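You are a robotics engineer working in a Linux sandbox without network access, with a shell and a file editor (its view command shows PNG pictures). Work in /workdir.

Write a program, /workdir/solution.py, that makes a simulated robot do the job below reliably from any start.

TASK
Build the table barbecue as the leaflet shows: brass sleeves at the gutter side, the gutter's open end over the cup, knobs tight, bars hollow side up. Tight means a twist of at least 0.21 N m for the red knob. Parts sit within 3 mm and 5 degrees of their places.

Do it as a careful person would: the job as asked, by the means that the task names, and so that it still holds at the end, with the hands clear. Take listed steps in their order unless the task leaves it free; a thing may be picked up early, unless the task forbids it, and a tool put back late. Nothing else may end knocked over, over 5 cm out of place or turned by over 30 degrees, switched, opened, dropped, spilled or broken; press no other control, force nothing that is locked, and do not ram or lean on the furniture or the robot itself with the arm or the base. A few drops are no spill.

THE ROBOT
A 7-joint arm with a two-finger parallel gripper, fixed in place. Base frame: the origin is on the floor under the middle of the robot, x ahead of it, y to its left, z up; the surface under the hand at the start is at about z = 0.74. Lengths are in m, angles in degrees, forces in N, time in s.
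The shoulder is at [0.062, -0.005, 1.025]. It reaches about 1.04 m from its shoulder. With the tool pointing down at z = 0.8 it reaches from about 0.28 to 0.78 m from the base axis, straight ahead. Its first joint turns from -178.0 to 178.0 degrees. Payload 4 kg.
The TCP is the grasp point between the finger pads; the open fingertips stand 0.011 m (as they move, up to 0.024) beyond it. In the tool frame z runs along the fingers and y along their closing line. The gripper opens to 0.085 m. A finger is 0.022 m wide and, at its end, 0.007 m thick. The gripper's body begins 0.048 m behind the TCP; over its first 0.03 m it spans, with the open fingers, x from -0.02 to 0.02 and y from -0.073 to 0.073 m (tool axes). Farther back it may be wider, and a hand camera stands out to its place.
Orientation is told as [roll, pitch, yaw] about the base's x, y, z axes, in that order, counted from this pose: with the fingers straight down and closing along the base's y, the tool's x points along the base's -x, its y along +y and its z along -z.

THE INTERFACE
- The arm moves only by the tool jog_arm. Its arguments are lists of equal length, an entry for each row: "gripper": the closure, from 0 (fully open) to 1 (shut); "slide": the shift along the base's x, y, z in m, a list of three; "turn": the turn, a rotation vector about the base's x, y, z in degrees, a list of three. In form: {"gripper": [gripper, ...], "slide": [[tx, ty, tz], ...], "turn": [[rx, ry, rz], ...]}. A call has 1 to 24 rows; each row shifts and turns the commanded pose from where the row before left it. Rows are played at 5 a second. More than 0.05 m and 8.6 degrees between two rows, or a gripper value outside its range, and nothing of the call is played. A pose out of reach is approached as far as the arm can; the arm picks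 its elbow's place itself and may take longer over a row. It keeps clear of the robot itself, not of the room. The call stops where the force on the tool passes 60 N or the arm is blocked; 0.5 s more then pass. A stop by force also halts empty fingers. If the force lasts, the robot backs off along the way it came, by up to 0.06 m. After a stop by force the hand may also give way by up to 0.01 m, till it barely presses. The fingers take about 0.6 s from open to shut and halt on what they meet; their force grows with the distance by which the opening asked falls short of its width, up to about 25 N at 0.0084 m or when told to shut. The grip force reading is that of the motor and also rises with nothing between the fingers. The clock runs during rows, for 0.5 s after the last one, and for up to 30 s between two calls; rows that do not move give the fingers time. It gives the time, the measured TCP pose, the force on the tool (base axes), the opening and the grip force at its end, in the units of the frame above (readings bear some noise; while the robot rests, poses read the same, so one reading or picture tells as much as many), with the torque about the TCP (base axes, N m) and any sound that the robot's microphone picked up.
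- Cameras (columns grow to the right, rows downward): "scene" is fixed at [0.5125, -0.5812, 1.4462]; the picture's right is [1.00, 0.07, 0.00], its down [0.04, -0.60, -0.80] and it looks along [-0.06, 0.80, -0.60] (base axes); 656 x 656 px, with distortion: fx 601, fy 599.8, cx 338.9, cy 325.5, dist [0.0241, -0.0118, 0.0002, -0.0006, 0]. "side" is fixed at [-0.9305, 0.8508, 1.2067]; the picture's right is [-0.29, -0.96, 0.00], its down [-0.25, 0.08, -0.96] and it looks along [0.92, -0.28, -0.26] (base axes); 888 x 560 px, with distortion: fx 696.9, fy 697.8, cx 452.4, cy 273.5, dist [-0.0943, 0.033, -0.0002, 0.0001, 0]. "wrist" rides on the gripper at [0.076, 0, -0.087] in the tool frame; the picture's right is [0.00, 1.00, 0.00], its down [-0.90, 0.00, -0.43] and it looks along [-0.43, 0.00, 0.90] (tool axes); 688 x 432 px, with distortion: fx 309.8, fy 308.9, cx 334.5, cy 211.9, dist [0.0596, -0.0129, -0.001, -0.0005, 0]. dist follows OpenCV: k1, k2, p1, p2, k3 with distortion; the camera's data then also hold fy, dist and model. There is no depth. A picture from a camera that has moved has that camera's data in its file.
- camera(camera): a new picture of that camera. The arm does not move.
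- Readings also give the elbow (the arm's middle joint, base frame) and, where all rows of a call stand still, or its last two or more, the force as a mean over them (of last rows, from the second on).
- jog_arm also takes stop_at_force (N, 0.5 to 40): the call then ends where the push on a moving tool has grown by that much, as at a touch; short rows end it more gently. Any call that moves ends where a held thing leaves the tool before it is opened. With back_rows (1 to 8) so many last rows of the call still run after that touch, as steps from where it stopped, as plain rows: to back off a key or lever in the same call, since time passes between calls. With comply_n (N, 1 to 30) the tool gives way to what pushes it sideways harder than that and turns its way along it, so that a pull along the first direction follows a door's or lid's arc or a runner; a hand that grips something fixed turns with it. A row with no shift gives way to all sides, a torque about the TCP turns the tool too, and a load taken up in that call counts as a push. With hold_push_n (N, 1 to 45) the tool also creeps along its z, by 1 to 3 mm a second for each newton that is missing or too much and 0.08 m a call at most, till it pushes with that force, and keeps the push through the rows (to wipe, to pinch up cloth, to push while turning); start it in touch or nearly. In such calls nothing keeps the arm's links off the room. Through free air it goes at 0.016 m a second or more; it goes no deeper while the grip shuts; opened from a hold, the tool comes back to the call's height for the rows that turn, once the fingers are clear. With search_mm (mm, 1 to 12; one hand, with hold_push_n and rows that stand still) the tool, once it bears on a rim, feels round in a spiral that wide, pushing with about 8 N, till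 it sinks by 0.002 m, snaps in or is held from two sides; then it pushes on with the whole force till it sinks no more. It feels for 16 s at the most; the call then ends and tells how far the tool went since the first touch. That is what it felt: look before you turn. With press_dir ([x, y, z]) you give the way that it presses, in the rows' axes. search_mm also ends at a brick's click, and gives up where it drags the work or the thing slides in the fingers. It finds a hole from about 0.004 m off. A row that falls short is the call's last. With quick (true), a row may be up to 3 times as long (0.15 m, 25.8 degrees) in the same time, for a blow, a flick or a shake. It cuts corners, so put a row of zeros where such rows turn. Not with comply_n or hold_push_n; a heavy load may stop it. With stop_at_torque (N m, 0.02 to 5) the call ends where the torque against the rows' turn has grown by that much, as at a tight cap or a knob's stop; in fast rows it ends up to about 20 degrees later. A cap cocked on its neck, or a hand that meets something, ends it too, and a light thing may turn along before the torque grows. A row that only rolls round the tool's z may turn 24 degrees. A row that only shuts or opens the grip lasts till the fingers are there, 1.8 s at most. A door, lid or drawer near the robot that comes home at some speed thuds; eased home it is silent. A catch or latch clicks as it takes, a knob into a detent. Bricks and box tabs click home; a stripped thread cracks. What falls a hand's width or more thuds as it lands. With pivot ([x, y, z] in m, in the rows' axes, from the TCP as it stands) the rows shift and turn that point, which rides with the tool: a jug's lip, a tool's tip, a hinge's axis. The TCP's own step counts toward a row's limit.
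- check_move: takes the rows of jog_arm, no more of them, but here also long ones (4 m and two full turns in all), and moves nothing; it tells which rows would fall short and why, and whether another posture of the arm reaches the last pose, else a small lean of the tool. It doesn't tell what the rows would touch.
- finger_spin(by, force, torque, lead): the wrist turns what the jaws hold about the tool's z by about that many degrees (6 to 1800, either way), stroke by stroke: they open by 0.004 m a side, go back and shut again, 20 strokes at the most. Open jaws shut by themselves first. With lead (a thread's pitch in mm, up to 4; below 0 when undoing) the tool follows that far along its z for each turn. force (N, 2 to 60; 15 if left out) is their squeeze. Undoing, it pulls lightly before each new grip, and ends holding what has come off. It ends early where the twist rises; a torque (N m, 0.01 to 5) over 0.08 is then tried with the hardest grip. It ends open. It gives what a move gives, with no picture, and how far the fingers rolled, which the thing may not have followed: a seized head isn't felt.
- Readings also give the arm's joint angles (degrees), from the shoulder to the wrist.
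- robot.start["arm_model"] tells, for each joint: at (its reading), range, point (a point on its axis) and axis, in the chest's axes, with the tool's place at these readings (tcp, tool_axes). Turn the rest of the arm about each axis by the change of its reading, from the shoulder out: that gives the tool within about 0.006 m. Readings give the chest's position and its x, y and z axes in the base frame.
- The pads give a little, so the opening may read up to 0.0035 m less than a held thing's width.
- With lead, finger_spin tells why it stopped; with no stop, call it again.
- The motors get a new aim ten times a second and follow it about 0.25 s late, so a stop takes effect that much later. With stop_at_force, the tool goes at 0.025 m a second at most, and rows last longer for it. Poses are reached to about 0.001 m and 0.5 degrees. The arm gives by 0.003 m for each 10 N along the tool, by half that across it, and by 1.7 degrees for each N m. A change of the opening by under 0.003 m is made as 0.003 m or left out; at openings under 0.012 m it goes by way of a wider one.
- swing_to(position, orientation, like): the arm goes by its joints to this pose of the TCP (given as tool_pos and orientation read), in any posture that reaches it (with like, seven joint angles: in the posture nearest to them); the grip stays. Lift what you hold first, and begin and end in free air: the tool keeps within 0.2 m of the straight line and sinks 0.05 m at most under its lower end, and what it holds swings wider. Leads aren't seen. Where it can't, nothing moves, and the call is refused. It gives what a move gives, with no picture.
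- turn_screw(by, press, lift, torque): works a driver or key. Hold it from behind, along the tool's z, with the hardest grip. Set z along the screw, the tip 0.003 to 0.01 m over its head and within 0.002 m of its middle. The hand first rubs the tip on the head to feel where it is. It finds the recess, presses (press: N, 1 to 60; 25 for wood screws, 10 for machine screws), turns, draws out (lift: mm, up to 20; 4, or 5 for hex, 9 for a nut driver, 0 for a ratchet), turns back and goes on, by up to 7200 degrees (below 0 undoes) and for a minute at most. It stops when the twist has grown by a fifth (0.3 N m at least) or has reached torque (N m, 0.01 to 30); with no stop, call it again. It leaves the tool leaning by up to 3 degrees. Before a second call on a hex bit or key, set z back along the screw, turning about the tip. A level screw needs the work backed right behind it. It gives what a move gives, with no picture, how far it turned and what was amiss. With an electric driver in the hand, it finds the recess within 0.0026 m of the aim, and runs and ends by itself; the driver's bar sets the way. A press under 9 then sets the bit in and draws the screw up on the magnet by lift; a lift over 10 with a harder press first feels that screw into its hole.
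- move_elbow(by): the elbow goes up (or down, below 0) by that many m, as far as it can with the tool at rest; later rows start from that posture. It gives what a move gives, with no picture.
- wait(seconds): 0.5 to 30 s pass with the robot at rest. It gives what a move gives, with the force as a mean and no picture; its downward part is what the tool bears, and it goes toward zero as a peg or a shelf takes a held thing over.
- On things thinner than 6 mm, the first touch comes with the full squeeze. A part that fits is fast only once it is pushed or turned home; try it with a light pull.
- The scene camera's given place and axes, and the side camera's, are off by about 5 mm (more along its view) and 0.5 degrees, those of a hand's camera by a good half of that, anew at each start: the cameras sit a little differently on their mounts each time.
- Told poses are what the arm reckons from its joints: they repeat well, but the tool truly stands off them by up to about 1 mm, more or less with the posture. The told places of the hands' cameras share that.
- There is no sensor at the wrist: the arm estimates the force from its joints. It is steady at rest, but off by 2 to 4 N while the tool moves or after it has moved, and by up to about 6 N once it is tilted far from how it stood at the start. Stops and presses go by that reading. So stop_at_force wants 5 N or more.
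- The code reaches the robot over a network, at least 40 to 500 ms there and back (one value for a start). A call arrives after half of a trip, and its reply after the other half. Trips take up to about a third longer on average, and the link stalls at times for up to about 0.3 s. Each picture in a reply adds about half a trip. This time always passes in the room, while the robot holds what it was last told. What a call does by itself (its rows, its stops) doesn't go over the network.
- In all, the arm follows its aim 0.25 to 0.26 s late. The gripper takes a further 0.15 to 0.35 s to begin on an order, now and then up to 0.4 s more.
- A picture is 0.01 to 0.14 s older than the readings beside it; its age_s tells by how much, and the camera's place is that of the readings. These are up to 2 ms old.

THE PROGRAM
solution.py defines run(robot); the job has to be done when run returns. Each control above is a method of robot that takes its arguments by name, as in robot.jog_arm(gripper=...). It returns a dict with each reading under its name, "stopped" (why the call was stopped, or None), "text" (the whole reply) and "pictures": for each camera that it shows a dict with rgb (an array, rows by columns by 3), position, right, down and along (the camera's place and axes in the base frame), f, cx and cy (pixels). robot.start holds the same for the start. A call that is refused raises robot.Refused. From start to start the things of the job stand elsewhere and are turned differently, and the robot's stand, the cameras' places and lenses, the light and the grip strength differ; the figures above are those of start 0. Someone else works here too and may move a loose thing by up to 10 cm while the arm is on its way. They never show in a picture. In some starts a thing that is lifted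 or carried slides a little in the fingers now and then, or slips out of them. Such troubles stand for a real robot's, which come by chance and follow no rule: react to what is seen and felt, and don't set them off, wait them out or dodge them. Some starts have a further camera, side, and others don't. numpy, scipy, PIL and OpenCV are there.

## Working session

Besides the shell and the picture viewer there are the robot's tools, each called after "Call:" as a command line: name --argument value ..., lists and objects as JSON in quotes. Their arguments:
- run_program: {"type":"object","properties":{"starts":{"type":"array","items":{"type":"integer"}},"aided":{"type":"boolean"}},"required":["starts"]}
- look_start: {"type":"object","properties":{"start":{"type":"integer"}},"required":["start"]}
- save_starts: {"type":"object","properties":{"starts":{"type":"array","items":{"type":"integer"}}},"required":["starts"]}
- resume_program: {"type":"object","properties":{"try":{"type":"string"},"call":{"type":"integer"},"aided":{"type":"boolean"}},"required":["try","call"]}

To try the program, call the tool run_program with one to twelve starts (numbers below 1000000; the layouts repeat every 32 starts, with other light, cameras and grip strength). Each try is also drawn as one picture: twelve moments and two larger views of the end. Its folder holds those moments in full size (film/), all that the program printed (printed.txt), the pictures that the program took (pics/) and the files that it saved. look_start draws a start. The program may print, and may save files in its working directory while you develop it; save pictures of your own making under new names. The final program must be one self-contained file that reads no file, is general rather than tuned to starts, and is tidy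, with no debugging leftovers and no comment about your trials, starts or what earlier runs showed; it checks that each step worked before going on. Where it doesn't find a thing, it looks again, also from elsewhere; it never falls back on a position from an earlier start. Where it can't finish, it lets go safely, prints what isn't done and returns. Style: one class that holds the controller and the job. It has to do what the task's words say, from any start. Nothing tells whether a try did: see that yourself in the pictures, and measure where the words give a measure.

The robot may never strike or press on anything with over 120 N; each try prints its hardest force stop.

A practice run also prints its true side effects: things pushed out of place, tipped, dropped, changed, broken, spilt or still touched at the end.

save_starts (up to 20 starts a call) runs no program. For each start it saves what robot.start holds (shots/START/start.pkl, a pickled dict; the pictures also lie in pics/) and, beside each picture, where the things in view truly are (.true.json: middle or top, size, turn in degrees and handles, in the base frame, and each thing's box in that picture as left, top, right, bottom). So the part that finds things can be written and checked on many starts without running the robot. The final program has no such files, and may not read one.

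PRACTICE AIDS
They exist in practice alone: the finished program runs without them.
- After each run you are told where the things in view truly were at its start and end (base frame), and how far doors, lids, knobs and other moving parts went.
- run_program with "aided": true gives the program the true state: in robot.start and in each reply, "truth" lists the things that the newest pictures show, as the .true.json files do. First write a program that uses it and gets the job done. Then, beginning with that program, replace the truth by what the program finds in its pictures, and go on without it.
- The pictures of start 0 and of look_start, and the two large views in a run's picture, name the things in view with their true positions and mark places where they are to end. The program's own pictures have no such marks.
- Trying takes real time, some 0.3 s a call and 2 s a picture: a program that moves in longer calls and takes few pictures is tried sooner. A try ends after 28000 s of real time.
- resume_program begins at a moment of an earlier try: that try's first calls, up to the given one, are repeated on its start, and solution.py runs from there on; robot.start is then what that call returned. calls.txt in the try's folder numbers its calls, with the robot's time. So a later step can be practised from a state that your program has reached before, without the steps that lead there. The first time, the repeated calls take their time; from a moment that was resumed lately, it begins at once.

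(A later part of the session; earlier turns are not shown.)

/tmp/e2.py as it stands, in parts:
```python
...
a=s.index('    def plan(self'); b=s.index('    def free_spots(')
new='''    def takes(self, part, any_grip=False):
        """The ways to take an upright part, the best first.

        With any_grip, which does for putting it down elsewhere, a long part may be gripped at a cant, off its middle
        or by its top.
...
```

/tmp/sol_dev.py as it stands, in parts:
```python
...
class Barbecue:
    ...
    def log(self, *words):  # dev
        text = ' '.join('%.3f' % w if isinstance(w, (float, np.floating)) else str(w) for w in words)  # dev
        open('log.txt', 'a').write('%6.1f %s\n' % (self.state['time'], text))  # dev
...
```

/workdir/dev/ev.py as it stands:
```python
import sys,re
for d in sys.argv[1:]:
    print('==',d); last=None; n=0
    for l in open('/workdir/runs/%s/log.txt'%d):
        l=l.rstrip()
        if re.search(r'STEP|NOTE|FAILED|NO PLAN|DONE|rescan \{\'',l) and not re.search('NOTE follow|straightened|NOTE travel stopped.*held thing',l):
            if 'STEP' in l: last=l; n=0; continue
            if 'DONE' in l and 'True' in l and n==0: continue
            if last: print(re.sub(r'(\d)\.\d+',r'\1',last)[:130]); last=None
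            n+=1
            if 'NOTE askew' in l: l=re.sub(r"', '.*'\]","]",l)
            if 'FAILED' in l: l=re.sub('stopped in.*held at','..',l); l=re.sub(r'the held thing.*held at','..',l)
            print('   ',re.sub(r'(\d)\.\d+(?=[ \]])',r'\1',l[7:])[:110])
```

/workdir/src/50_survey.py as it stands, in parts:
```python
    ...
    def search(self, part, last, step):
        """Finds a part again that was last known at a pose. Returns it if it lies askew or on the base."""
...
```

Call:
run_program --starts '[130,135,141,146,151,156]' --aided true

```text
start 130: the program ran to its end; ended at 1698 s after 735 calls; force stops 0; side effects: none; picture: runs/045_start130/film.png
truly, at the start (base frame, m): firebrick middle [0.53, 0.213, 0.751], turned 46.0 degrees; firebrick middle [0.617, 0.166, 0.751], turned 46.0 degrees; fat cup middle [0.794, 0.338, 0.757], turned 167.0 degrees; fat gutter middle [0.354, 0.371, 0.75], turned -39.0 degrees; notched rail middle [0.739, 0.157, 0.748], turned 44.0 degrees; short brass sleeve middle [0.186, 0.479, 0.751], turned 5.0 degrees; short brass sleeve middle [0.247, 0.339, 0.751], turned -63.0 degrees; notched rail middle [0.791, 0.061, 0.748], turned 57.0 degrees; long black sleeve middle [0.351, 0.286, 0.756], turned -29.0 degrees; long black sleeve middle [0.463, 0.236, 0.756], turned -73.0 degrees; grill bar middle [0.307, 0.603, 0.751], turned -48.0 degrees; grill bar middle [0.203, 0.581, 0.751], turned -41.0 degrees; grill bar middle [0.158, 0.603, 0.751], turned -44.0 degrees; grill bar middle [0.122, 0.639, 0.751], turned -46.0 degrees; grill bar middle [0.111, 0.714, 0.751], turned -55.0 degrees; grill bar middle [0.016, 0.764, 0.751], turned 116.0 degrees
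truly, at the end (base frame, m): firebrick middle [0.524, 0.524, 0.775], turned 135.0 degrees; firebrick middle [0.467, 0.467, 0.775], turned 135.0 degrees; fat cup middle [0.503, 0.316, 0.766], turned -164.0 degrees; fat gutter middle [0.412, 0.414, 0.8], turned -45.0 degrees; notched rail middle [0.552, 0.551, 0.83], turned 135.0 degrees; short brass sleeve middle [0.343, 0.534, 0.801], turned -7.0 degrees; short brass sleeve middle [0.534, 0.342, 0.801], turned -39.0 degrees; notched rail middle [0.438, 0.438, 0.82], turned 135.0 degrees; long black sleeve middle [0.647, 0.456, 0.806], turned -157.0 degrees; long black sleeve middle [0.456, 0.647, 0.806], turned -89.0 degrees; grill bar middle [0.307, 0.603, 0.751], turned -48.0 degrees; grill bar middle [0.203, 0.581, 0.751], turned -41.0 degrees; grill bar middle [0.158, 0.603, 0.751], turned -44.0 degrees; grill bar middle [0.122, 0.639, 0.751], turned -46.0 degrees; grill bar middle [0.111, 0.714, 0.751], turned -55.0 degrees; grill bar middle [0.016, 0.764, 0.751], turned 116.0 degrees
Not done: step 13, the knob is not in its place.
Not done: step 14, the knob is not in its place.
Not done: step 15, the bar is not in its place.
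Not done: step 16, the bar is not in its place.
Not done: step 17, the bar is not in its place.
Not done: step 18, the bar is not in its place.
Not done: step 19, the bar is not in its place.
Not done: step 20, the bar is not in its place.

start 135: the program ran to its end; ended at 924 s after 427 calls; force stops 0; side effects: none; picture: runs/045_start135/film.png
truly, at the start (base frame, m): firebrick middle [0.624, 0.203, 0.751], turned 44.0 degrees; firebrick middle [0.672, 0.142, 0.751], turned 46.0 degrees; fat cup middle [0.729, 0.337, 0.757], turned 48.0 degrees; fat gutter middle [0.447, 0.346, 0.75], turned -48.0 degrees; notched rail middle [0.751, 0.126, 0.748], turned 44.0 degrees; short brass sleeve middle [0.306, 0.397, 0.751], turned -17.0 degrees; short brass sleeve middle [0.318, 0.314, 0.751], turned 66.0 degrees; notched rail middle [0.889, 0.102, 0.748], turned 24.0 degrees; long black sleeve middle [0.347, 0.353, 0.756], turned 141.0 degrees; long black sleeve middle [0.504, 0.195, 0.756], turned -61.0 degrees; grill bar middle [0.29, 0.532, 0.751], turned -47.0 degrees; grill bar middle [0.264, 0.568, 0.751], turned -46.0 degrees; grill bar middle [0.235, 0.606, 0.751], turned -45.0 degrees; grill bar middle [0.193, 0.639, 0.751], turned -46.0 degrees; grill bar middle [0.14, 0.663, 0.751], turned -42.0 degrees; grill bar middle [0.091, 0.747, 0.751], turned 153.0 degrees
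truly, at the end (base frame, m): firebrick middle [0.594, 0.523, 0.775], turned -45.0 degrees; firebrick middle [0.538, 0.465, 0.775], turned -45.0 degrees; fat cup middle [0.575, 0.318, 0.766], turned 63.0 degrees; fat gutter middle [0.485, 0.412, 0.8], turned -45.0 degrees; notched rail middle [0.751, 0.126, 0.748], turned 44.0 degrees; short brass sleeve middle [0.414, 0.533, 0.801], turned 13.0 degrees; short brass sleeve middle [0.605, 0.342, 0.801], turned -20.0 degrees; notched rail middle [0.889, 0.102, 0.748], turned 24.0 degrees; long black sleeve middle [0.526, 0.648, 0.806], turned -166.0 degrees; long black sleeve middle [0.724, 0.455, 0.858], turned -103.0 degrees; grill bar middle [0.29, 0.532, 0.751], turned -47.0 degrees; grill bar middle [0.264, 0.568, 0.751], turned -46.0 degrees; grill bar middle [0.235, 0.606, 0.751], turned -45.0 degrees; grill bar middle [0.193, 0.639, 0.751], turned -46.0 degrees; grill bar middle [0.14, 0.663, 0.751], turned -42.0 degrees; grill bar middle [0.091, 0.747, 0.751], turned 153.0 degrees
Not done: step 8, the black sleeve is not in its place.
Not done: step 9, the rail is not in its place.
Not done: step 10, the rail is not in its place.
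Not done: step 11, the knob is not in its place.
Not done: step 12, the knob is not in its place.
Not done: step 13, the knob is not in its place.
Not done: step 14, the knob is not in its place.
Not done: step 15, the bar is not in its place.
Not done: step 16, the bar is not in its place.
Not done: step 17, the bar is not in its place.
Not done: step 18, the bar is not in its place.
Not done: step 19, the bar is not in its place.
Not done: step 20, the bar is not in its place.

start 141: the program ran to its end; ended at 1872 s after 1004 calls; force stops 0; side effects: none; picture: runs/045_start141/film.png
truly, at the start (base frame, m): firebrick middle [0.612, 0.131, 0.751], turned 44.0 degrees; firebrick middle [0.667, 0.057, 0.751], turned 50.0 degrees; fat cup middle [0.878, 0.391, 0.757], turned 39.0 degrees; fat gutter middle [0.405, 0.329, 0.75], turned -48.0 degrees; notched rail middle [0.776, 0.076, 0.748], turned 44.0 degrees; short brass sleeve middle [0.274, 0.363, 0.751], turned 138.0 degrees; short brass sleeve middle [0.379, 0.259, 0.751], turned 91.0 degrees; notched rail middle [0.842, 0.0, 0.748], turned 35.0 degrees; long black sleeve middle [0.534, 0.142, 0.756], turned -82.0 degrees; long black sleeve middle [0.483, 0.093, 0.756], turned -165.0 degrees; grill bar middle [0.299, 0.462, 0.751], turned -44.0 degrees; grill bar middle [0.305, 0.536, 0.751], turned -49.0 degrees; grill bar middle [0.238, 0.548, 0.751], turned -47.0 degrees; grill bar middle [0.193, 0.568, 0.751], turned -46.0 degrees; grill bar middle [0.159, 0.648, 0.751], turned -39.0 degrees; grill bar middle [0.112, 0.753, 0.751], turned -49.0 degrees
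truly, at the end (base frame, m): firebrick middle [0.538, 0.396, 0.775], turned -45.0 degrees; firebrick middle [0.595, 0.452, 0.775], turned -45.0 degrees; fat cup middle [0.575, 0.246, 0.766], turned 54.0 degrees; fat gutter middle [0.484, 0.344, 0.8], turned -45.0 degrees; notched rail middle [0.623, 0.481, 0.83], turned -45.0 degrees; short brass sleeve middle [0.413, 0.463, 0.801], turned -161.0 degrees; short brass sleeve middle [0.605, 0.272, 0.801], turned 128.0 degrees; notched rail middle [0.51, 0.368, 0.82], turned -45.0 degrees; long black sleeve middle [0.527, 0.577, 0.806], turned 168.0 degrees; long black sleeve middle [0.719, 0.386, 0.806], turned 159.0 degrees; grill bar middle [0.299, 0.462, 0.751], turned -44.0 degrees; grill bar middle [0.305, 0.536, 0.751], turned -49.0 degrees; grill bar middle [0.238, 0.548, 0.751], turned -47.0 degrees; grill bar middle [0.193, 0.568, 0.751], turned -46.0 degrees; grill bar middle [0.159, 0.648, 0.751], turned -39.0 degrees; grill bar middle [0.112, 0.753, 0.751], turned -49.0 degrees
Not done: step 14, the knob is not in its place.
Not done: step 15, the bar is not in its place.
Not done: step 16, the bar is not in its place.
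Not done: step 17, the bar is not in its place.
Not done: step 18, the bar is not in its place.
Not done: step 19, the bar is not in its place.
Not done: step 20, the bar is not in its place.

start 146: the program ran to its end; ended at 1140 s after 673 calls; force stops 0; side effects: none; picture: runs/045_start146/film.png
truly, at the start (base frame, m): firebrick middle [0.585, 0.17, 0.751], turned 42.0 degrees; firebrick middle [0.631, 0.083, 0.751], turned 48.0 degrees; fat cup middle [0.817, 0.259, 0.757], turned 33.0 degrees; fat gutter middle [0.401, 0.323, 0.75], turned -50.0 degrees; notched rail middle [0.771, 0.091, 0.748], turned -128.0 degrees; short brass sleeve middle [0.224, 0.393, 0.751], turned -146.0 degrees; short brass sleeve middle [0.372, 0.275, 0.751], turned -131.0 degrees; notched rail middle [0.82, 0.009, 0.748], turned -149.0 degrees; long black sleeve middle [0.389, 0.228, 0.756], turned -42.0 degrees; long black sleeve middle [0.478, 0.09, 0.756], turned -110.0 degrees; grill bar middle [0.252, 0.5, 0.751], turned 135.0 degrees; grill bar middle [0.216, 0.527, 0.751], turned -45.0 degrees; grill bar middle [0.197, 0.57, 0.751], turned -43.0 degrees; grill bar middle [0.178, 0.628, 0.751], turned -46.0 degrees; grill bar middle [0.116, 0.645, 0.751], turned -38.0 degrees; grill bar middle [0.061, 0.725, 0.751], turned 114.0 degrees
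truly, at the end (base frame, m): firebrick middle [0.56, 0.488, 0.775], turned -45.0 degrees; firebrick middle [0.502, 0.43, 0.775], turned -45.0 degrees; fat cup middle [0.539, 0.282, 0.766], turned 78.0 degrees; fat gutter middle [0.449, 0.378, 0.8], turned -45.0 degrees; notched rail middle [0.586, 0.516, 0.83], turned 135.0 degrees; short brass sleeve middle [0.379, 0.499, 0.801], turned -100.0 degrees; short brass sleeve middle [0.569, 0.307, 0.801], turned -135.0 degrees; notched rail middle [0.473, 0.402, 0.82], turned 135.0 degrees; long black sleeve middle [0.492, 0.612, 0.806], turned -52.0 degrees; long black sleeve middle [0.683, 0.42, 0.806], turned -2.0 degrees; grill bar middle [0.252, 0.5, 0.751], turned 135.0 degrees; grill bar middle [0.216, 0.527, 0.751], turned -45.0 degrees; grill bar middle [0.197, 0.57, 0.751], turned -43.0 degrees; grill bar middle [0.178, 0.628, 0.751], turned -46.0 degrees; grill bar middle [0.116, 0.645, 0.751], turned -38.0 degrees; grill bar middle [0.061, 0.725, 0.751], turned 114.0 degrees
Not done: step 13, the knob is not in its place.
Not done: step 14, the knob is not in its place.
Not done: step 15, the bar is not in its place.
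Not done: step 16, the bar is not in its place.
Not done: step 17, the bar is not in its place.
Not done: step 18, the bar is not in its place.
Not done: step 19, the bar is not in its place.
Not done: step 20, the bar is not in its place.

start 151: the program ran to its end; ended at 463 s after 262 calls; force stops 0; side effects: none; picture: runs/045_start151/film.png
truly, at the start (base frame, m): firebrick middle [0.541, 0.06, 0.751], turned 44.0 degrees; firebrick middle [0.787, -0.115, 0.751], turned 48.0 degrees; fat cup middle [0.63, 0.05, 0.757], turned -123.0 degrees; fat gutter middle [0.354, 0.221, 0.75], turned -37.0 degrees; notched rail middle [0.69, 0.005, 0.748], turned 49.0 degrees; short brass sleeve middle [0.187, 0.282, 0.751], turned -53.0 degrees; short brass sleeve middle [0.26, 0.215, 0.751], turned -50.0 degrees; notched rail middle [0.742, -0.053, 0.748], turned 44.0 degrees; long black sleeve middle [0.334, 0.109, 0.756], turned -27.0 degrees; long black sleeve middle [0.436, 0.056, 0.756], turned -118.0 degrees; grill bar middle [0.265, 0.421, 0.751], turned -47.0 degrees; grill bar middle [0.199, 0.438, 0.751], turned -44.0 degrees; grill bar middle [0.15, 0.464, 0.751], turned -45.0 degrees; grill bar middle [0.128, 0.508, 0.751], turned -42.0 degrees; grill bar middle [0.087, 0.532, 0.751], turned -44.0 degrees; grill bar middle [0.024, 0.571, 0.751], turned -55.0 degrees
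truly, at the end (base frame, m): firebrick middle [0.524, 0.382, 0.775], turned -45.0 degrees; firebrick middle [0.466, 0.325, 0.775], turned -45.0 degrees; fat cup middle [0.503, 0.175, 0.766], turned -64.0 degrees; fat gutter middle [0.414, 0.27, 0.8], turned -44.0 degrees; notched rail middle [0.69, 0.005, 0.748], turned 49.0 degrees; short brass sleeve middle [0.286, 0.441, 0.767], turned -123.0 degrees; short brass sleeve middle [0.343, 0.393, 0.801], turned 71.0 degrees; notched rail middle [0.742, -0.053, 0.748], turned 44.0 degrees; long black sleeve middle [0.334, 0.109, 0.756], turned -27.0 degrees; long black sleeve middle [0.436, 0.056, 0.756], turned -118.0 degrees; grill bar middle [0.265, 0.421, 0.751], turned -47.0 degrees; grill bar middle [0.199, 0.438, 0.751], turned -44.0 degrees; grill bar middle [0.15, 0.464, 0.751], turned -45.0 degrees; grill bar middle [0.128, 0.508, 0.751], turned -42.0 degrees; grill bar middle [0.087, 0.532, 0.751], turned -44.0 degrees; grill bar middle [0.024, 0.571, 0.751], turned -55.0 degrees
Not done: step 6, the brass sleeve is not in its place.
Not done: step 7, the black sleeve is not in its place.
Not done: step 8, the black sleeve is not in its place.
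Not done: step 9, the rail is not in its place.
Not done: step 10, the rail is not in its place.
Not done: step 11, the knob is not in its place.
Not done: step 12, the knob is not in its place.
Not done: step 13, the knob is not in its place.
Not done: step 14, the knob is not in its place.
Not done: step 15, the bar is not in its place.
Not done: step 16, the bar is not in its place.
Not done: step 17, the bar is not in its place.
Not done: step 18, the bar is not in its place.
Not done: step 19, the bar is not in its place.
Not done: step 20, the bar is not in its place.

start 156: the program ran to its end; ended at 1662 s after 867 calls; force stops 0; side effects: none; picture: runs/045_start156/film.png
truly, at the start (base frame, m): firebrick middle [0.58, 0.088, 0.751], turned 45.0 degrees; firebrick middle [0.647, 0.041, 0.751], turned 46.0 degrees; fat cup middle [0.734, 0.203, 0.757], turned -99.0 degrees; fat gutter middle [0.402, 0.243, 0.75], turned -44.0 degrees; notched rail middle [0.705, 0.007, 0.748], turned 47.0 degrees; short brass sleeve middle [0.289, 0.383, 0.751], turned -40.0 degrees; short brass sleeve middle [0.329, 0.249, 0.751], turned -36.0 degrees; notched rail middle [0.784, -0.078, 0.748], turned -165.0 degrees; long black sleeve middle [0.392, 0.184, 0.756], turned 30.0 degrees; long black sleeve middle [0.487, 0.109, 0.756], turned -171.0 degrees; grill bar middle [0.267, 0.437, 0.751], turned -46.0 degrees; grill bar middle [0.228, 0.462, 0.751], turned -46.0 degrees; grill bar middle [0.193, 0.497, 0.751], turned -44.0 degrees; grill bar middle [0.281, 0.644, 0.751], turned -47.0 degrees; grill bar middle [0.164, 0.664, 0.751], turned -38.0 degrees; grill bar middle [0.116, 0.7, 0.751], turned 137.0 degrees
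truly, at the end (base frame, m): firebrick middle [0.56, 0.417, 0.775], turned -45.0 degrees; firebrick middle [0.502, 0.359, 0.775], turned -45.0 degrees; fat cup middle [0.538, 0.21, 0.766], turned -54.0 degrees; fat gutter middle [0.449, 0.306, 0.8], turned -45.0 degrees; notched rail middle [0.586, 0.445, 0.83], turned -45.0 degrees; short brass sleeve middle [0.378, 0.429, 0.801], turned 5.0 degrees; short brass sleeve middle [0.569, 0.236, 0.801], turned 9.0 degrees; notched rail middle [0.473, 0.332, 0.82], turned 135.0 degrees; long black sleeve middle [0.491, 0.542, 0.806], turned -172.0 degrees; long black sleeve middle [0.683, 0.349, 0.806], turned 115.0 degrees; grill bar middle [0.267, 0.437, 0.751], turned -46.0 degrees; grill bar middle [0.228, 0.462, 0.751], turned -46.0 degrees; grill bar middle [0.193, 0.497, 0.751], turned -44.0 degrees; grill bar middle [0.281, 0.644, 0.751], turned -47.0 degrees; grill bar middle [0.164, 0.664, 0.751], turned -38.0 degrees; grill bar middle [0.116, 0.7, 0.751], turned 137.0 degrees
Not done: step 14, the knob is not in its place.
Not done: step 15, the bar is not in its place.
Not done: step 16, the bar is not in its place.
Not done: step 17, the bar is not in its place.
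Not done: step 18, the bar is not in its place.
Not done: step 19, the bar is not in its place.
Not done: step 20, the bar is not in its place.
```

```bash
cd /workdir; python dev/ev.py 045_start130 045_start135 045_start141 045_start146 045_start151 045_start156 | grep -v "STEP.*pitch.*cost.*xxx" | cut -c1-135 | uniq
```

```text
== 045_start130
 373 STEP black sleeve [-135 80 50 | 0 0 105] pitch (20, 0, 0, 0) roll 0 cost 0 from [45 -249 0 | 0 -0 -0]
    NOTE drop within 0.015
    NOTE travel the held thing left the tool (test) [58. 54. -1. 50.  0. 56.  1.]
    FAILED 27 .. [-134 78 128 | -0 -0 104]
    NOTE truth [[-179, 76, 10, 90]]
 426 STEP black sleeve [-135 80 50 | 0 0 105] pitch (20, 0, 0, 0) roll 0 cost 0 from [160 -205 0 | 0 0 -0]
    NOTE push black sleeve 2 [-161 74 10 | -175 90 0] [-211 79 10 | -175 90 0]
    NOTE push width 0.000
    NOTE pushed None [-1 -1 2 | -0 -0 0] [1.7, -2.5, 8]
    NOTE truth [[-229, 79, 10, 90]]
 627 STEP black sleeve [135 80 50 | 0 0 90] pitch (15, 0, 0, 0) roll 0 cost 0 from [-175 -200 0 | 0 0 55]
    NOTE drop within 0.038
    NOTE travel the held thing left the tool (test) [ 29.  59. -26.  42.  22.  67.  -2.]
    FAILED 27 .. [134 79 132 | 0 0 89]
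    NOTE truth [[173, 81, 16, 180]]
    NOTE push black sleeve 1 [174 81 0 | 0 0 45] [222 94 0 | 0 0 45]
    NOTE push width 0.000
    NOTE pushed None [0 0 0 | 0 -0 0] [-1.3, -1.5, 8]
    NOTE truth [[224, 93, 16, 180]]
 896 STEP knob [-135 80 98 | 0 0 163] pitch (25, 0, 0, 0) roll 0 cost 1 from [-145 -265 0 | -0 0 -0]
    NOTE drop within 0.016
    NOTE travel the held thing left the tool (test) [ 40.  74. -62.  25.  36.  81.  58.]
    FAILED 35 .. [-134 79 127 | 0 -0 163]
    NOTE truth []
    rescan {'knob': 1}
1138 STEP knob [135 80 98 | 0 0 143] pitch (20, 0, 0, 0) roll 0 cost 0 from [153 -281 0 | 0 0 -0]
    NOTE drop within 0.093
    NOTE travel the held thing left the tool (test) [  9.  67. -56.  47.  41.  66.  28.]
    FAILED 35 .. [206 63 107 | 0 0 117]
    NOTE truth []
    rescan {'knob': 1}
1365 STEP knob [-135 -80 88 | 0 0 -162] pitch (10, 0, 0, 0) roll 0 cost 0 from [-8 -299 -0 | -0 0 -0]
    NOTE drop within 0.049
    NOTE travel the held thing left the tool (test) [ 35.  59. -54.  61.  35.  76.  72.]
    FAILED 35 .. [-133 -78 118 | -0 -0 -162]
    NOTE truth []
    rescan {'knob': 2}
    NO PLAN knob
    rescan {'knob': 2}
    NO PLAN knob
    rescan {'knob': 2}
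    NO PLAN knob
    DONE 12 False [ 76.  57. -28.  29.  24.  85. -74.]
== 045_start135
    rescan {'cup': 1, 'brass sleeve': 1, 'black sleeve': 1}
    rescan {'black sleeve': 1}
 265 STEP cup [131 -120 9 | 0 0 90] pitch (15, 0, 0, 0) roll 0 cost 0 from [225 -0 -0 | 0 0 -0]
    FAILED 23 .. [225 -1 60 | -0 0 31]
    NOTE truth [[233, 17, 17, 0]]
 408 STEP brass sleeve [135 -80 50 | 0 0 75] pitch (10, 0, 0, 0) roll 0 cost 0 from [-48 -299 -0 | -0 0 0]
    FAILED 29 None held at None
    NOTE truth [[-136, -77, 61, 0], [-148, -281, 11, 0]]
 476 STEP black sleeve [-135 80 50 | 0 0 90] pitch (25, 0, 0, 0) roll 0 cost 0 from [-57 -253 0 | -0 0 -0]
    NOTE drop within 0.070
    NOTE travel the held thing left the tool (test) [ 50.  60. -26.  42.  34.  58. -28.]
    FAILED 28 .. [-154 79 131 | -0 0 88]
    NOTE truth [[-205, 89, 16, 0]]
 560 STEP black sleeve [135 80 50 | 0 0 90] pitch (25, 0, 0, 0) roll 0 cost 0 from [165 -255 -0 | -0 -0 0]
    NOTE drop within 0.013
    NOTE travel the held thing left the tool (test) [ 19.  65. -48.  42.  44.  59.  -4.]
    FAILED 28 .. [135 80 127 | 0 -0 90]
    NOTE truth [[-136, 84, 66, 0], [140, 84, 118, 26]]
    rescan {'black sleeve': 1}
    NO PLAN black sleeve
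    rescan {'black sleeve': 1}
    NO PLAN black sleeve
    rescan {'black sleeve': 1}
    NO PLAN black sleeve
    DONE 7 False [ 17.  59. -11.  21.  10.  87. -69.]
== 045_start141
  79 STEP brick [0 40 24 | 0 0 -0] pitch (20, 0, 0, 0) roll 0 cost 0 from [239 -176 -0 | 0 -0 88]
    FAILED 43 .. [239 -177 20 | 0 -0 89]
    NOTE truth []
 144 STEP brick [0 40 24 | 0 0 -0] pitch (20, 0, 0, 0) roll 0 cost 0 from [330 -189 -0 | -0 -0 95]
    FAILED 43 .. [333 -170 44 | 0 0 68]
    NOTE truth [[328, -182, 11, 0]]
 485 STEP brass sleeve [135 -80 50 | 0 0 75] pitch (10, 0, 0, 0) roll 0 cost 0 from [-15 -248 -0 | 0 0 -0]
    NOTE drop within 0.056
    NOTE travel the held thing left the tool (test) [22. 42. -5. 75.  4. 53.  1.]
    FAILED 27 .. [152 -80 119 | 0 0 72]
    NOTE truth [[188, -66, 10, 90]]
 635 STEP black sleeve [-135 80 50 | 0 0 90] pitch (15, 0, 0, 0) roll 0 cost 0 from [176 -223 0 | -0 0 -0]
    NOTE drop within 0.084
    NOTE travel the held thing left the tool (test) [ 62.  59.  16.  42. -12.  66.  -5.]
    FAILED 27 .. [-203 79 115 | 0 0 91]
    NOTE truth [[-234, 75, 10, 90]]
 842 STEP black sleeve [135 80 50 | 0 0 75] pitch (20, 0, 0, 0) roll 0 cost 0 from [175 -293 0 | -0 0 -0]
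    NOTE drop within 0.064
    NOTE travel the held thing left the tool (test) [31. 56.  5. 47. -6. 58.  5.]
    FAILED 27 .. [153 78 128 | -0 -0 75]
    NOTE truth [[-135, 81, 66, 180], [195, 86, 16, 0]]
1054 STEP knob [-135 80 98 | 0 0 155] pitch (20, 0, 0, 0) roll 0 cost 0 from [-72 -241 0 | 0 0 0]
    NOTE drop within 0.046
    NOTE travel the held thing left the tool (test) [ 39.  66. -19.  27.  -1.  80.  65.]
    FAILED 34 .. [-135 81 131 | 0 -0 155]
    NOTE truth []
1103 STEP knob [-135 80 98 | 0 0 155] pitch (20, 0, 0, 0) roll 0 cost 0 from [50 -257 -0 | -0 0 0]
    FAILED 16 .. [-44 -226 19 | -0 -0 37]
    NOTE truth []
1285 STEP knob [135 80 98 | 0 0 125] pitch (20, 0, 0, 0) roll 0 cost 1 from [175 -200 0 | 0 0 122]
    NOTE drop within 0.033
    NOTE travel the held thing left the tool (test) [ 19.  67. -23.  25.   5.  77.  53.]
    FAILED 34 .. [134 81 132 | 0 -0 124]
    NOTE truth []
1429 STEP knob [162 -193 13 | 27 90 0] pitch 0 roll 0 cost 0 from [187 -206 13 | -152 90 0]
    FAILED 84 None held at None
    NOTE truth []
1466 STEP knob [164 -190 13 | 42 90 0] pitch 0 roll 0 cost 0 from [189 -202 13 | -151 90 0]
    FAILED 16 .. [164 -189 36 | 135 89 90]
    NOTE truth []
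1623 STEP knob [-135 -80 88 | 0 0 -172] pitch (10, 0, 0, 0) roll 0 cost 0 from [126 -261 -0 | 0 0 -0]
    NOTE drop within 0.010
    NOTE travel the held thing left the tool (test) [ 26.  54. -47.  68.  28.  70.  74.]
    FAILED 34 .. [-134 -80 118 | -0 -0 -172]
    NOTE truth []
1716 STEP knob [-150 -200 0 | 0 0 145] pitch 55 roll 0 cost 0 from [-137 -193 13 | 154 90 0]
    FAILED 36 None held at None
    NOTE truth []
1747 STEP knob [-150 -200 0 | 0 0 10] pitch -35 roll 0 cost 0 from [-137 -193 13 | 153 90 0]
    NOTE swing refused
1806 STEP knob [-135 -80 88 | 0 0 -172] pitch (10, 0, 0, 0) roll 0 cost 0 from [-150 -200 0 | 0 0 10]
    NOTE swing refused
    DONE 12 True [  86.   86.  128.   78.   85. -117. -175.]
== 045_start146
 295 STEP brass sleeve [135 -80 50 | 0 0 75] pitch (10, 0, 0, 0) roll 0 cost 0 from [18 -242 -0 | -0 -0 0]
    FAILED 9 None held at [18 -243 0 | 0 0 29]
    NOTE truth [[101, -202, 11, 0]]
 322 STEP brass sleeve [135 -80 50 | 0 0 75] pitch (10, 0, 0, 0) roll 0 cost 0 from [101 -201 -0 | 0 -0 -0]
    NOTE drop within 0.072
    NOTE travel the held thing left the tool (test) [31. 41.  7. 78. -7. 52. 12.]
    FAILED 27 .. [171 -78 117 | -0 0 78]
    NOTE truth [[210, -88, 11, 0]]
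 398 STEP black sleeve [-135 80 50 | 0 0 90] pitch (15, 0, 0, 0) roll 0 cost 0 from [63 -264 0 | 0 -0 -0]
    NOTE drop within 0.065
    NOTE travel the held thing left the tool (test) [ 64.  58.  21.  41. -17.  67.  -4.]
    FAILED 28 .. [-152 79 126 | -0 -0 91]
    NOTE truth [[-201, 88, 16, 0]]
 477 STEP black sleeve [135 80 50 | 0 0 75] pitch (15, 0, 0, 0) roll 0 cost 0 from [224 -297 0 | -0 -0 -0]
    NOTE drop within 0.096
    NOTE travel the held thing left the tool (test) [ 33.  62.  13.  38.  -9.  66. -10.]
    FAILED 27 .. [211 69 98 | 0 0 60]
    NOTE truth [[210, 21, 16, 0]]
 649 STEP knob [-135 80 98 | 0 0 159] pitch (20, 0, 0, 0) roll 0 cost 0 from [-105 -248 -0 | 0 -0 0]
    FAILED 36 None held at None
    NOTE truth []
 668 STEP knob [-135 80 98 | 0 0 159] pitch (20, 0, 0, 0) roll 0 cost 0 from [-105 -248 -0 | 0 -0 0]
    NOTE drop within 0.041
    NOTE travel the held thing left the tool (test) [ 41.  69. -33.  23.  13.  82.  62.]
    FAILED 35 .. [-135 79 128 | 0 -0 160]
    NOTE truth []
 768 STEP knob [135 80 98 | 0 0 139] pitch (25, 0, 0, 0) roll 0 cost 1 from [248 4 -0 | 0 0 0]
    NOTE drop within 0.091
    NOTE travel the held thing left the tool (test) [ 14.  63. -22.  39.   1.  63.  50.]
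    FAILED 35 .. [207 80 116 | -0 0 117]
    NOTE truth []
 805 STEP knob [135 80 98 | 0 0 139] pitch (25, 0, 0, 0) roll 0 cost 1 from [178 -238 0 | 0 0 0]
    NOTE push knob 2 [-175 80 0 | -0 -0 45] [-210 45 0 | -0 -0 45]
    NOTE push width 0.000
    NOTE pushed None [2 -1 0 | 0 0 0] [2.9, 2.0, 7]
    NOTE truth []
 901 STEP knob [-135 -80 88 | 0 0 -167] pitch (10, 0, 0, 0) roll 0 cost 0 from [-212 46 0 | 0 0 45]
    NOTE drop within 0.096
    NOTE travel the held thing left the tool (test) [ 39.  59. -46.  66.  34.  64.  47.]
    FAILED 34 .. [-213 -64 70 | -0 0 173]
    NOTE truth []
    rescan {'knob': 1}
    NO PLAN knob
    rescan {'knob': 1}
    NO PLAN knob
    DONE 12 False [ 72.  51. -25.  40.  20.  80. -75.]
== 045_start151
 225 STEP brass sleeve [-135 -80 50 | 0 0 105] pitch (10, 0, 0, 0) roll 0 cost 0 from [-167 -268 -0 | -0 0 0]
    FAILED 29 .. None
    NOTE truth []
 247 STEP brass sleeve [-135 -80 50 | 0 0 105] pitch (10, 0, 0, 0) roll 0 cost 0 from [-167 -267 0 | 0 0 45]
    NOTE drop within 0.076
    NOTE travel the held thing left the tool (test) [ 78.  30.  31. 103. -28.  44.  41.]
    FAILED 27 .. [-169 -81 118 | 0 0 117]
    NOTE truth [[-209, -85, 27, 54]]
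    rescan {'brass sleeve': 1}
 324 STEP brass sleeve [-135 -80 50 | 0 0 105] pitch (10, 0, 0, 0) roll 0 cost 0 from [-69 -263 0 | -0 0 0]
    NO PLAN brass sleeve
    DONE 5 False [ 38.  31.  38.  86. -33.  41.  25.]
== 045_start156
 305 STEP brass sleeve [135 -80 50 | 0 0 75] pitch (10, 0, 0, 0) roll 0 cost 0 from [-43 -242 0 | 0 0 0]
    NOTE drop within 0.090
    NOTE travel the held thing left the tool (test) [20. 38.  3. 83. -3. 49.  3.]
    FAILED 27 .. [204 -80 117 | -0 0 65]
    NOTE truth [[213, -116, 11, 0]]
 396 STEP black sleeve [-135 80 50 | 0 0 90] pitch (10, 0, 0, 0) roll 0 cost 0 from [47 -240 0 | -0 0 0]
    NOTE drop within 0.033
    FAILED 10 .. [-88 -207 19 | -0 0 32]
    NOTE truth [[-66, -241, 10, 90]]
    NOTE push black sleeve 3 [167 -227 0 | -0 0 -0] [117 -227 0 | -0 0 -0]
    NOTE push width 0.000
    NOTE pushed None [-7 -1 10 | -0 0 0] [-0.6, 1.3, 1]
    rescan {'black sleeve': 1}
    NOTE truth [[-66, -241, 10, 90], [151, -223, 10, 90]]
 755 STEP black sleeve [135 80 50 | 0 0 75] pitch (10, 0, 0, 0) roll 0 cost 0 from [275 -200 0 | 0 0 81]
    NOTE drop within 0.071
    NOTE travel the held thing left the tool (test) [27. 58.  1. 41. -0. 72.  1.]
    FAILED 27 .. [169 80 127 | -0 0 72]
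    NOTE truth [[203, 80, 16, 0]]
 851 STEP rail [-0 80 82 | 0 0 0] pitch (10, 0, 0, 0) roll 0 cost 0 from [393 -143 0 | 0 0 92]
    FAILED 6 .. [390 -140 36 | -0 0 82]
    NOTE truth [[419, -143, 9, 90]]
1112 STEP knob [-135 80 98 | 0 0 -173] pitch (10, 0, 0, 0) roll 0 cost 0 from [210 46 0 | 0 -0 -0]
    NOTE drop within 0.010
    NOTE travel the held thing left the tool (test) [ 42.  66. -24.  26.  12.  89.  89.]
    FAILED 34 .. [-135 80 127 | -0 0 -173]
    NOTE truth []
1268 STEP knob [-135 80 98 | 0 0 -173] pitch (10, 0, 0, 0) roll 0 cost 0 from [-116 -257 0 | -0 0 -0]
    NOTE swing refused
    DONE 10 True [  78.   75.  100.   52.   96.  -97. -176.]
1342 STEP knob [135 80 98 | 0 0 144] pitch (10, 0, 0, 0) roll 0 cost 0 from [110 -275 -0 | 0 -0 -0]
    NOTE drop within 0.094
    NOTE travel the held thing left the tool (test) [ 16.  65. -11.  34.   1.  79.  77.]
    FAILED 34 .. [207 49 83 | -0 0 142]
    NOTE truth []
1445 STEP knob [-135 -80 88 | 0 0 -171] pitch (10, 0, 0, 0) roll 0 cost 0 from [2 -252 0 | 0 0 -0]
    NOTE drop within 0.060
    NOTE travel the held thing left the tool (test) [ 26.  46. -44.  83.  24.  59.  56.]
    FAILED 34 .. [-168 -78 118 | 0 -0 173]
    NOTE truth []
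    rescan {'knob': 1}
```

```bash
cd /workdir && grep -n "swing refused" -B12 -A6 runs/045_start141/log.txt | cut -c1-190 | head -70; grep -n "swing" runs/045_start141/calls.txt | tail -5
```

```text
592-1747.7 rescan {}
593-1747.7 STEP knob [-150.0 -200.0 0.0 | 0.00 0.00 10.98] pitch -35 roll 0 cost 0.886 from [-137.5 -193.8 13.6 | 153.85 90.00 0.00]
594-1759.2   recheck 0.584 138 [-0.0 1.4 0.7 | -0.05 -0.00 0.00] 0.000
595-1763.2   recheck 0.608 146 [0.0 -0.2 -0.0 | 0.10 -0.00 0.00] 0.000
596-1771.2   down 0.684 [0.9 0.1 0.0 | 0.23 0.00 0.19] [-3.2, 0.6, -2.6]
597-1772.7   shut 25.900 36.800 [-3.2, 0.6, -2.5]
598-1772.7   recheck 0.444 124 [0.0 0.2 0.2 | 0.36 -0.00 0.00] 0.000
599-1774.6   lifted None 25.900 [-2.9, 0.4, -2.9] [-0.15, -0.34, 0.21]
600-1783.8   held 0.267 118 [-0.3 0.7 -0.0 | -0.04 0.01 0.00] px 1.799 
601-1789.4   held 0.436 120 [-0.0 0.4 2.7 | 0.05 0.02 0.00] px 6.783 
602-1794.4   over [0.8 0.1 5.3 | -0.08 -0.30 0.02] [-1.3, 0.2, -0.9]
603-1797.8   set 1.785 [0.4 -0.2 1.8 | -0.16 -0.00 -0.04] [-2.7, 0.2, -0.4] stopped in row 2: the force on the tool changed by as much as was asked; the commanded pose now lies on the row's 
604:1806.5 NOTE swing refused
605-1806.5 STEP knob [-135.0 -80.0 88.0 | 0.00 0.00 -172.72] pitch (10, 0, 0, 0) roll 0 cost 0.008 from [-150.0 -200.0 0.0 | 0.00 0.00 10.98]
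606-1811.8   recheck 0.517 87 [5.7 0.1 0.0 | 0.00 0.00 0.00] 0.000
607-1815.8   recheck 0.733 127 [0.0 0.2 -0.0 | -0.00 -0.00 -0.00] 0.000
608-1823.5   down -0.978 [0.1 0.6 1.0 | 0.35 0.10 -0.27] [-0.9, 0.2, -0.8]
609-1825.0   shut 27.600 42.500 [-1.0, 0.2, -0.7]
610-1825.0   recheck 0.629 124 [-0.1 -0.8 -0.0 | -0.00 -0.00 0.00] 0.000
611-1827.0   lifted None 27.600 [-0.9, -0.1, -0.9] [0.02, 0.07, -0.01]
612:1834.0 NOTE swing refused
613-1838.6   held 0.484 126 [0.0 -0.6 0.1 | 0.04 -0.01 0.00] px 1.632 
614-1838.6   base 0.646 451 [-0.5 0.3 0.3 | 0.00 0.00 -0.01]
615-1844.0   held 0.467 126 [0.0 -0.6 0.2 | 0.03 -0.00 0.00] px 1.701 
616-1844.0   base 0.628 410 [-0.5 0.4 0.2 | -0.00 0.00 -0.00]
617-1849.2   over [0.3 0.4 14.3 | 0.30 0.10 -0.27] [-0.6, -0.9, -2.1]
618-1850.8   set 0.192 [-0.1 0.2 7.4 | 0.20 0.10 -0.29] [-0.8, -1.4, -0.5] stopped in row 3: the force on the tool changed by as much as was asked; the commanded pose now lies on the row's l
384:384 743.8 s swing_to
413:413 795.0 s swing_to
556:556 1054.7 s swing_to
642:642 1221.6 s swing_to
775:775 1466.9 s swing_to
```

```bash
cd /workdir && python - <<'E'
from PIL import Image
ims=[Image.open('runs/045_start%d/film.png'%s).crop((0,600,1280,1000)) for s in (130,146,151,156)]
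W=Image.new('RGB',(1280,1600))
for i,m in enumerate(ims): W.paste(m,(0,400*i))
W.save('/tmp/a.png')
E
ls runs/045_start130/film | tail -4
```

```text
08_1039s.png
09_1258s.png
10_1484s.png
11_1698s.png
```

View /tmp/a.png

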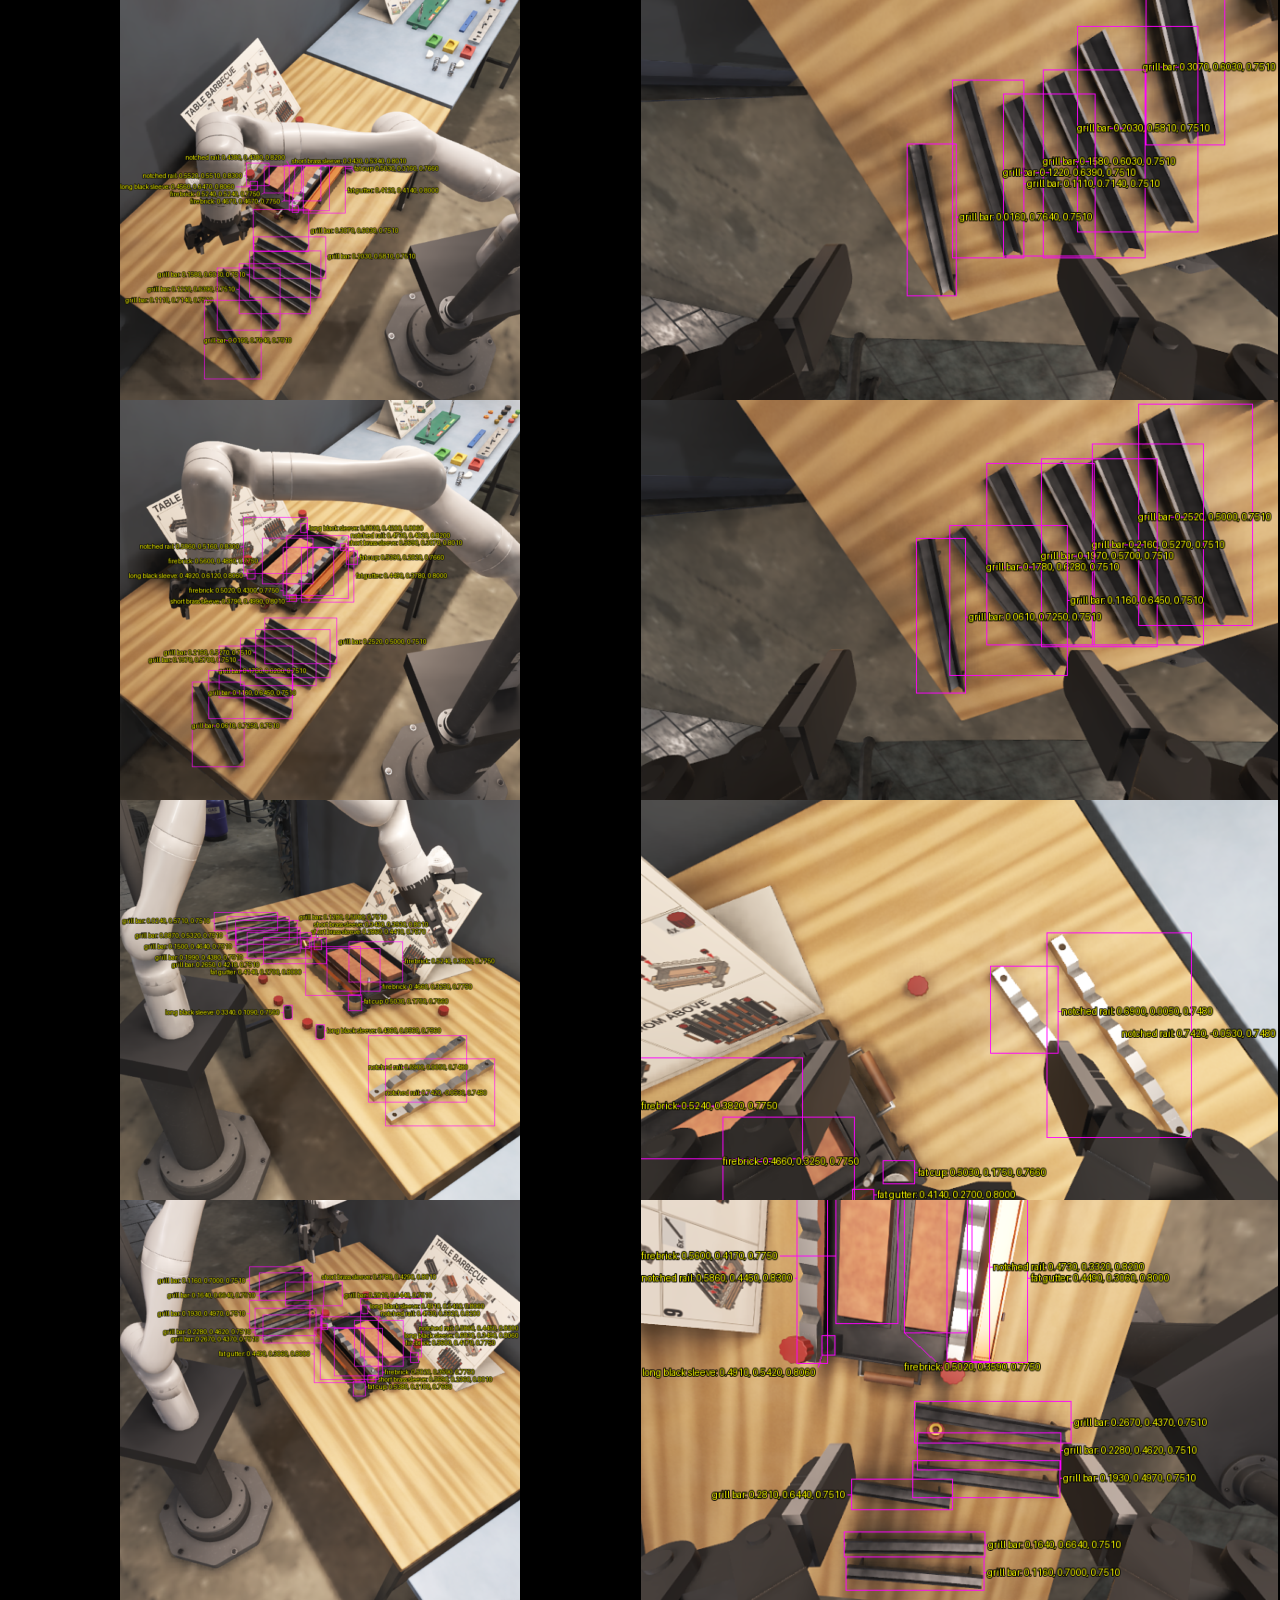

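```bash
cd /workdir && python - <<'E'
import re,glob,collections
rows=[];n=0
for d in sorted(glob.glob('runs/0*')):
    r=int(d[5:8])
    if r<19 or r>45: continue
    try: L=open(d+'/log.txt').read().split('\n')
    except: continue
    full=any('DONE 19' in l for l in L); 
    last=None
    for l in L:
        if 'STEP' in l: last=l
        if 'FAILED' in l and 'left the tool' in l and '(test)' not in l:
            m=re.search(r'held at \[(\S+) (\S+) (\S+)',l); k=re.search(r'STEP (.*?) \[',last).group(1); f=re.search(r'from \[(\S+) (\S+) (\S+)',last)
            if m: rows.append((d[5:],k,[round(float(x)) for x in m.groups()],[round(float(x)) for x in f.groups()]))
for r in rows: 
    if r[1] in('knob','cup','brass sleeve','black sleeve'): print(r)
print(collections.Counter(r[1] for r in rows))
E
```

```text
('019_start61', 'knob', [58, -212, 79], [13, -285, 0])
('019_start70', 'knob', [-123, -162, 98], [-123, -176, 0])
('022_start10', 'black sleeve', [-124, -166, 83], [-146, -215, 10])
('023_start11', 'black sleeve', [-137, 80, 128], [130, -217, 0])
('023_start20', 'brass sleeve', [123, -198, 52], [-176, -264, 0])
('023_start21', 'knob', [-211, 73, 96], [-142, -198, 0])
('023_start21', 'knob', [198, -191, 20], [120, -263, 0])
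('023_start24', 'black sleeve', [-141, -188, 36], [152, -236, 0])
('023_start24', 'black sleeve', [-104, -196, 35], [-134, -198, 10])
('031_start101', 'knob', [129, -217, 20], [6, -273, 0])
('031_start105', 'knob', [203, -79, 109], [72, -273, 0])
('031_start106', 'cup', [286, 23, 38], [336, 69, 0])
('031_start106', 'knob', [186, 81, 124], [310, -28, 0])
('031_start108', 'black sleeve', [-89, -228, 44], [48, -285, 0])
('031_start108', 'black sleeve', [-170, 80, 132], [-55, -242, 0])
('031_start97', 'knob', [-32, -245, 20], [54, -277, 0])
('042_start109', 'knob', [208, 79, 117], [258, 18, 0])
('042_start110', 'knob', [210, -46, 69], [92, -283, 0])
('042_start110', 'knob', [232, -138, 42], [215, -102, 14])
('042_start117', 'black sleeve', [191, -117, 55], [179, -256, 0])
('042_start118', 'black sleeve', [41, -207, 20], [112, -216, 0])
('042_start118', 'black sleeve', [-183, 81, 124], [92, -213, 0])
('042_start118', 'knob', [-215, 67, 104], [-118, -270, 0])
('045_start135', 'cup', [225, -2, 61], [225, 0, 0])
('045_start141', 'knob', [-44, -227, 20], [50, -257, 0])
('045_start141', 'knob', [165, -189, 36], [190, -202, 14])
('045_start156', 'black sleeve', [-88, -208, 20], [47, -241, 0])
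Counter({'knob': 14, 'bar': 10, 'black sleeve': 10, 'brick': 8, 'rail': 5, 'cup': 2, 'gutter': 1, 'brass sleeve': 1})
```

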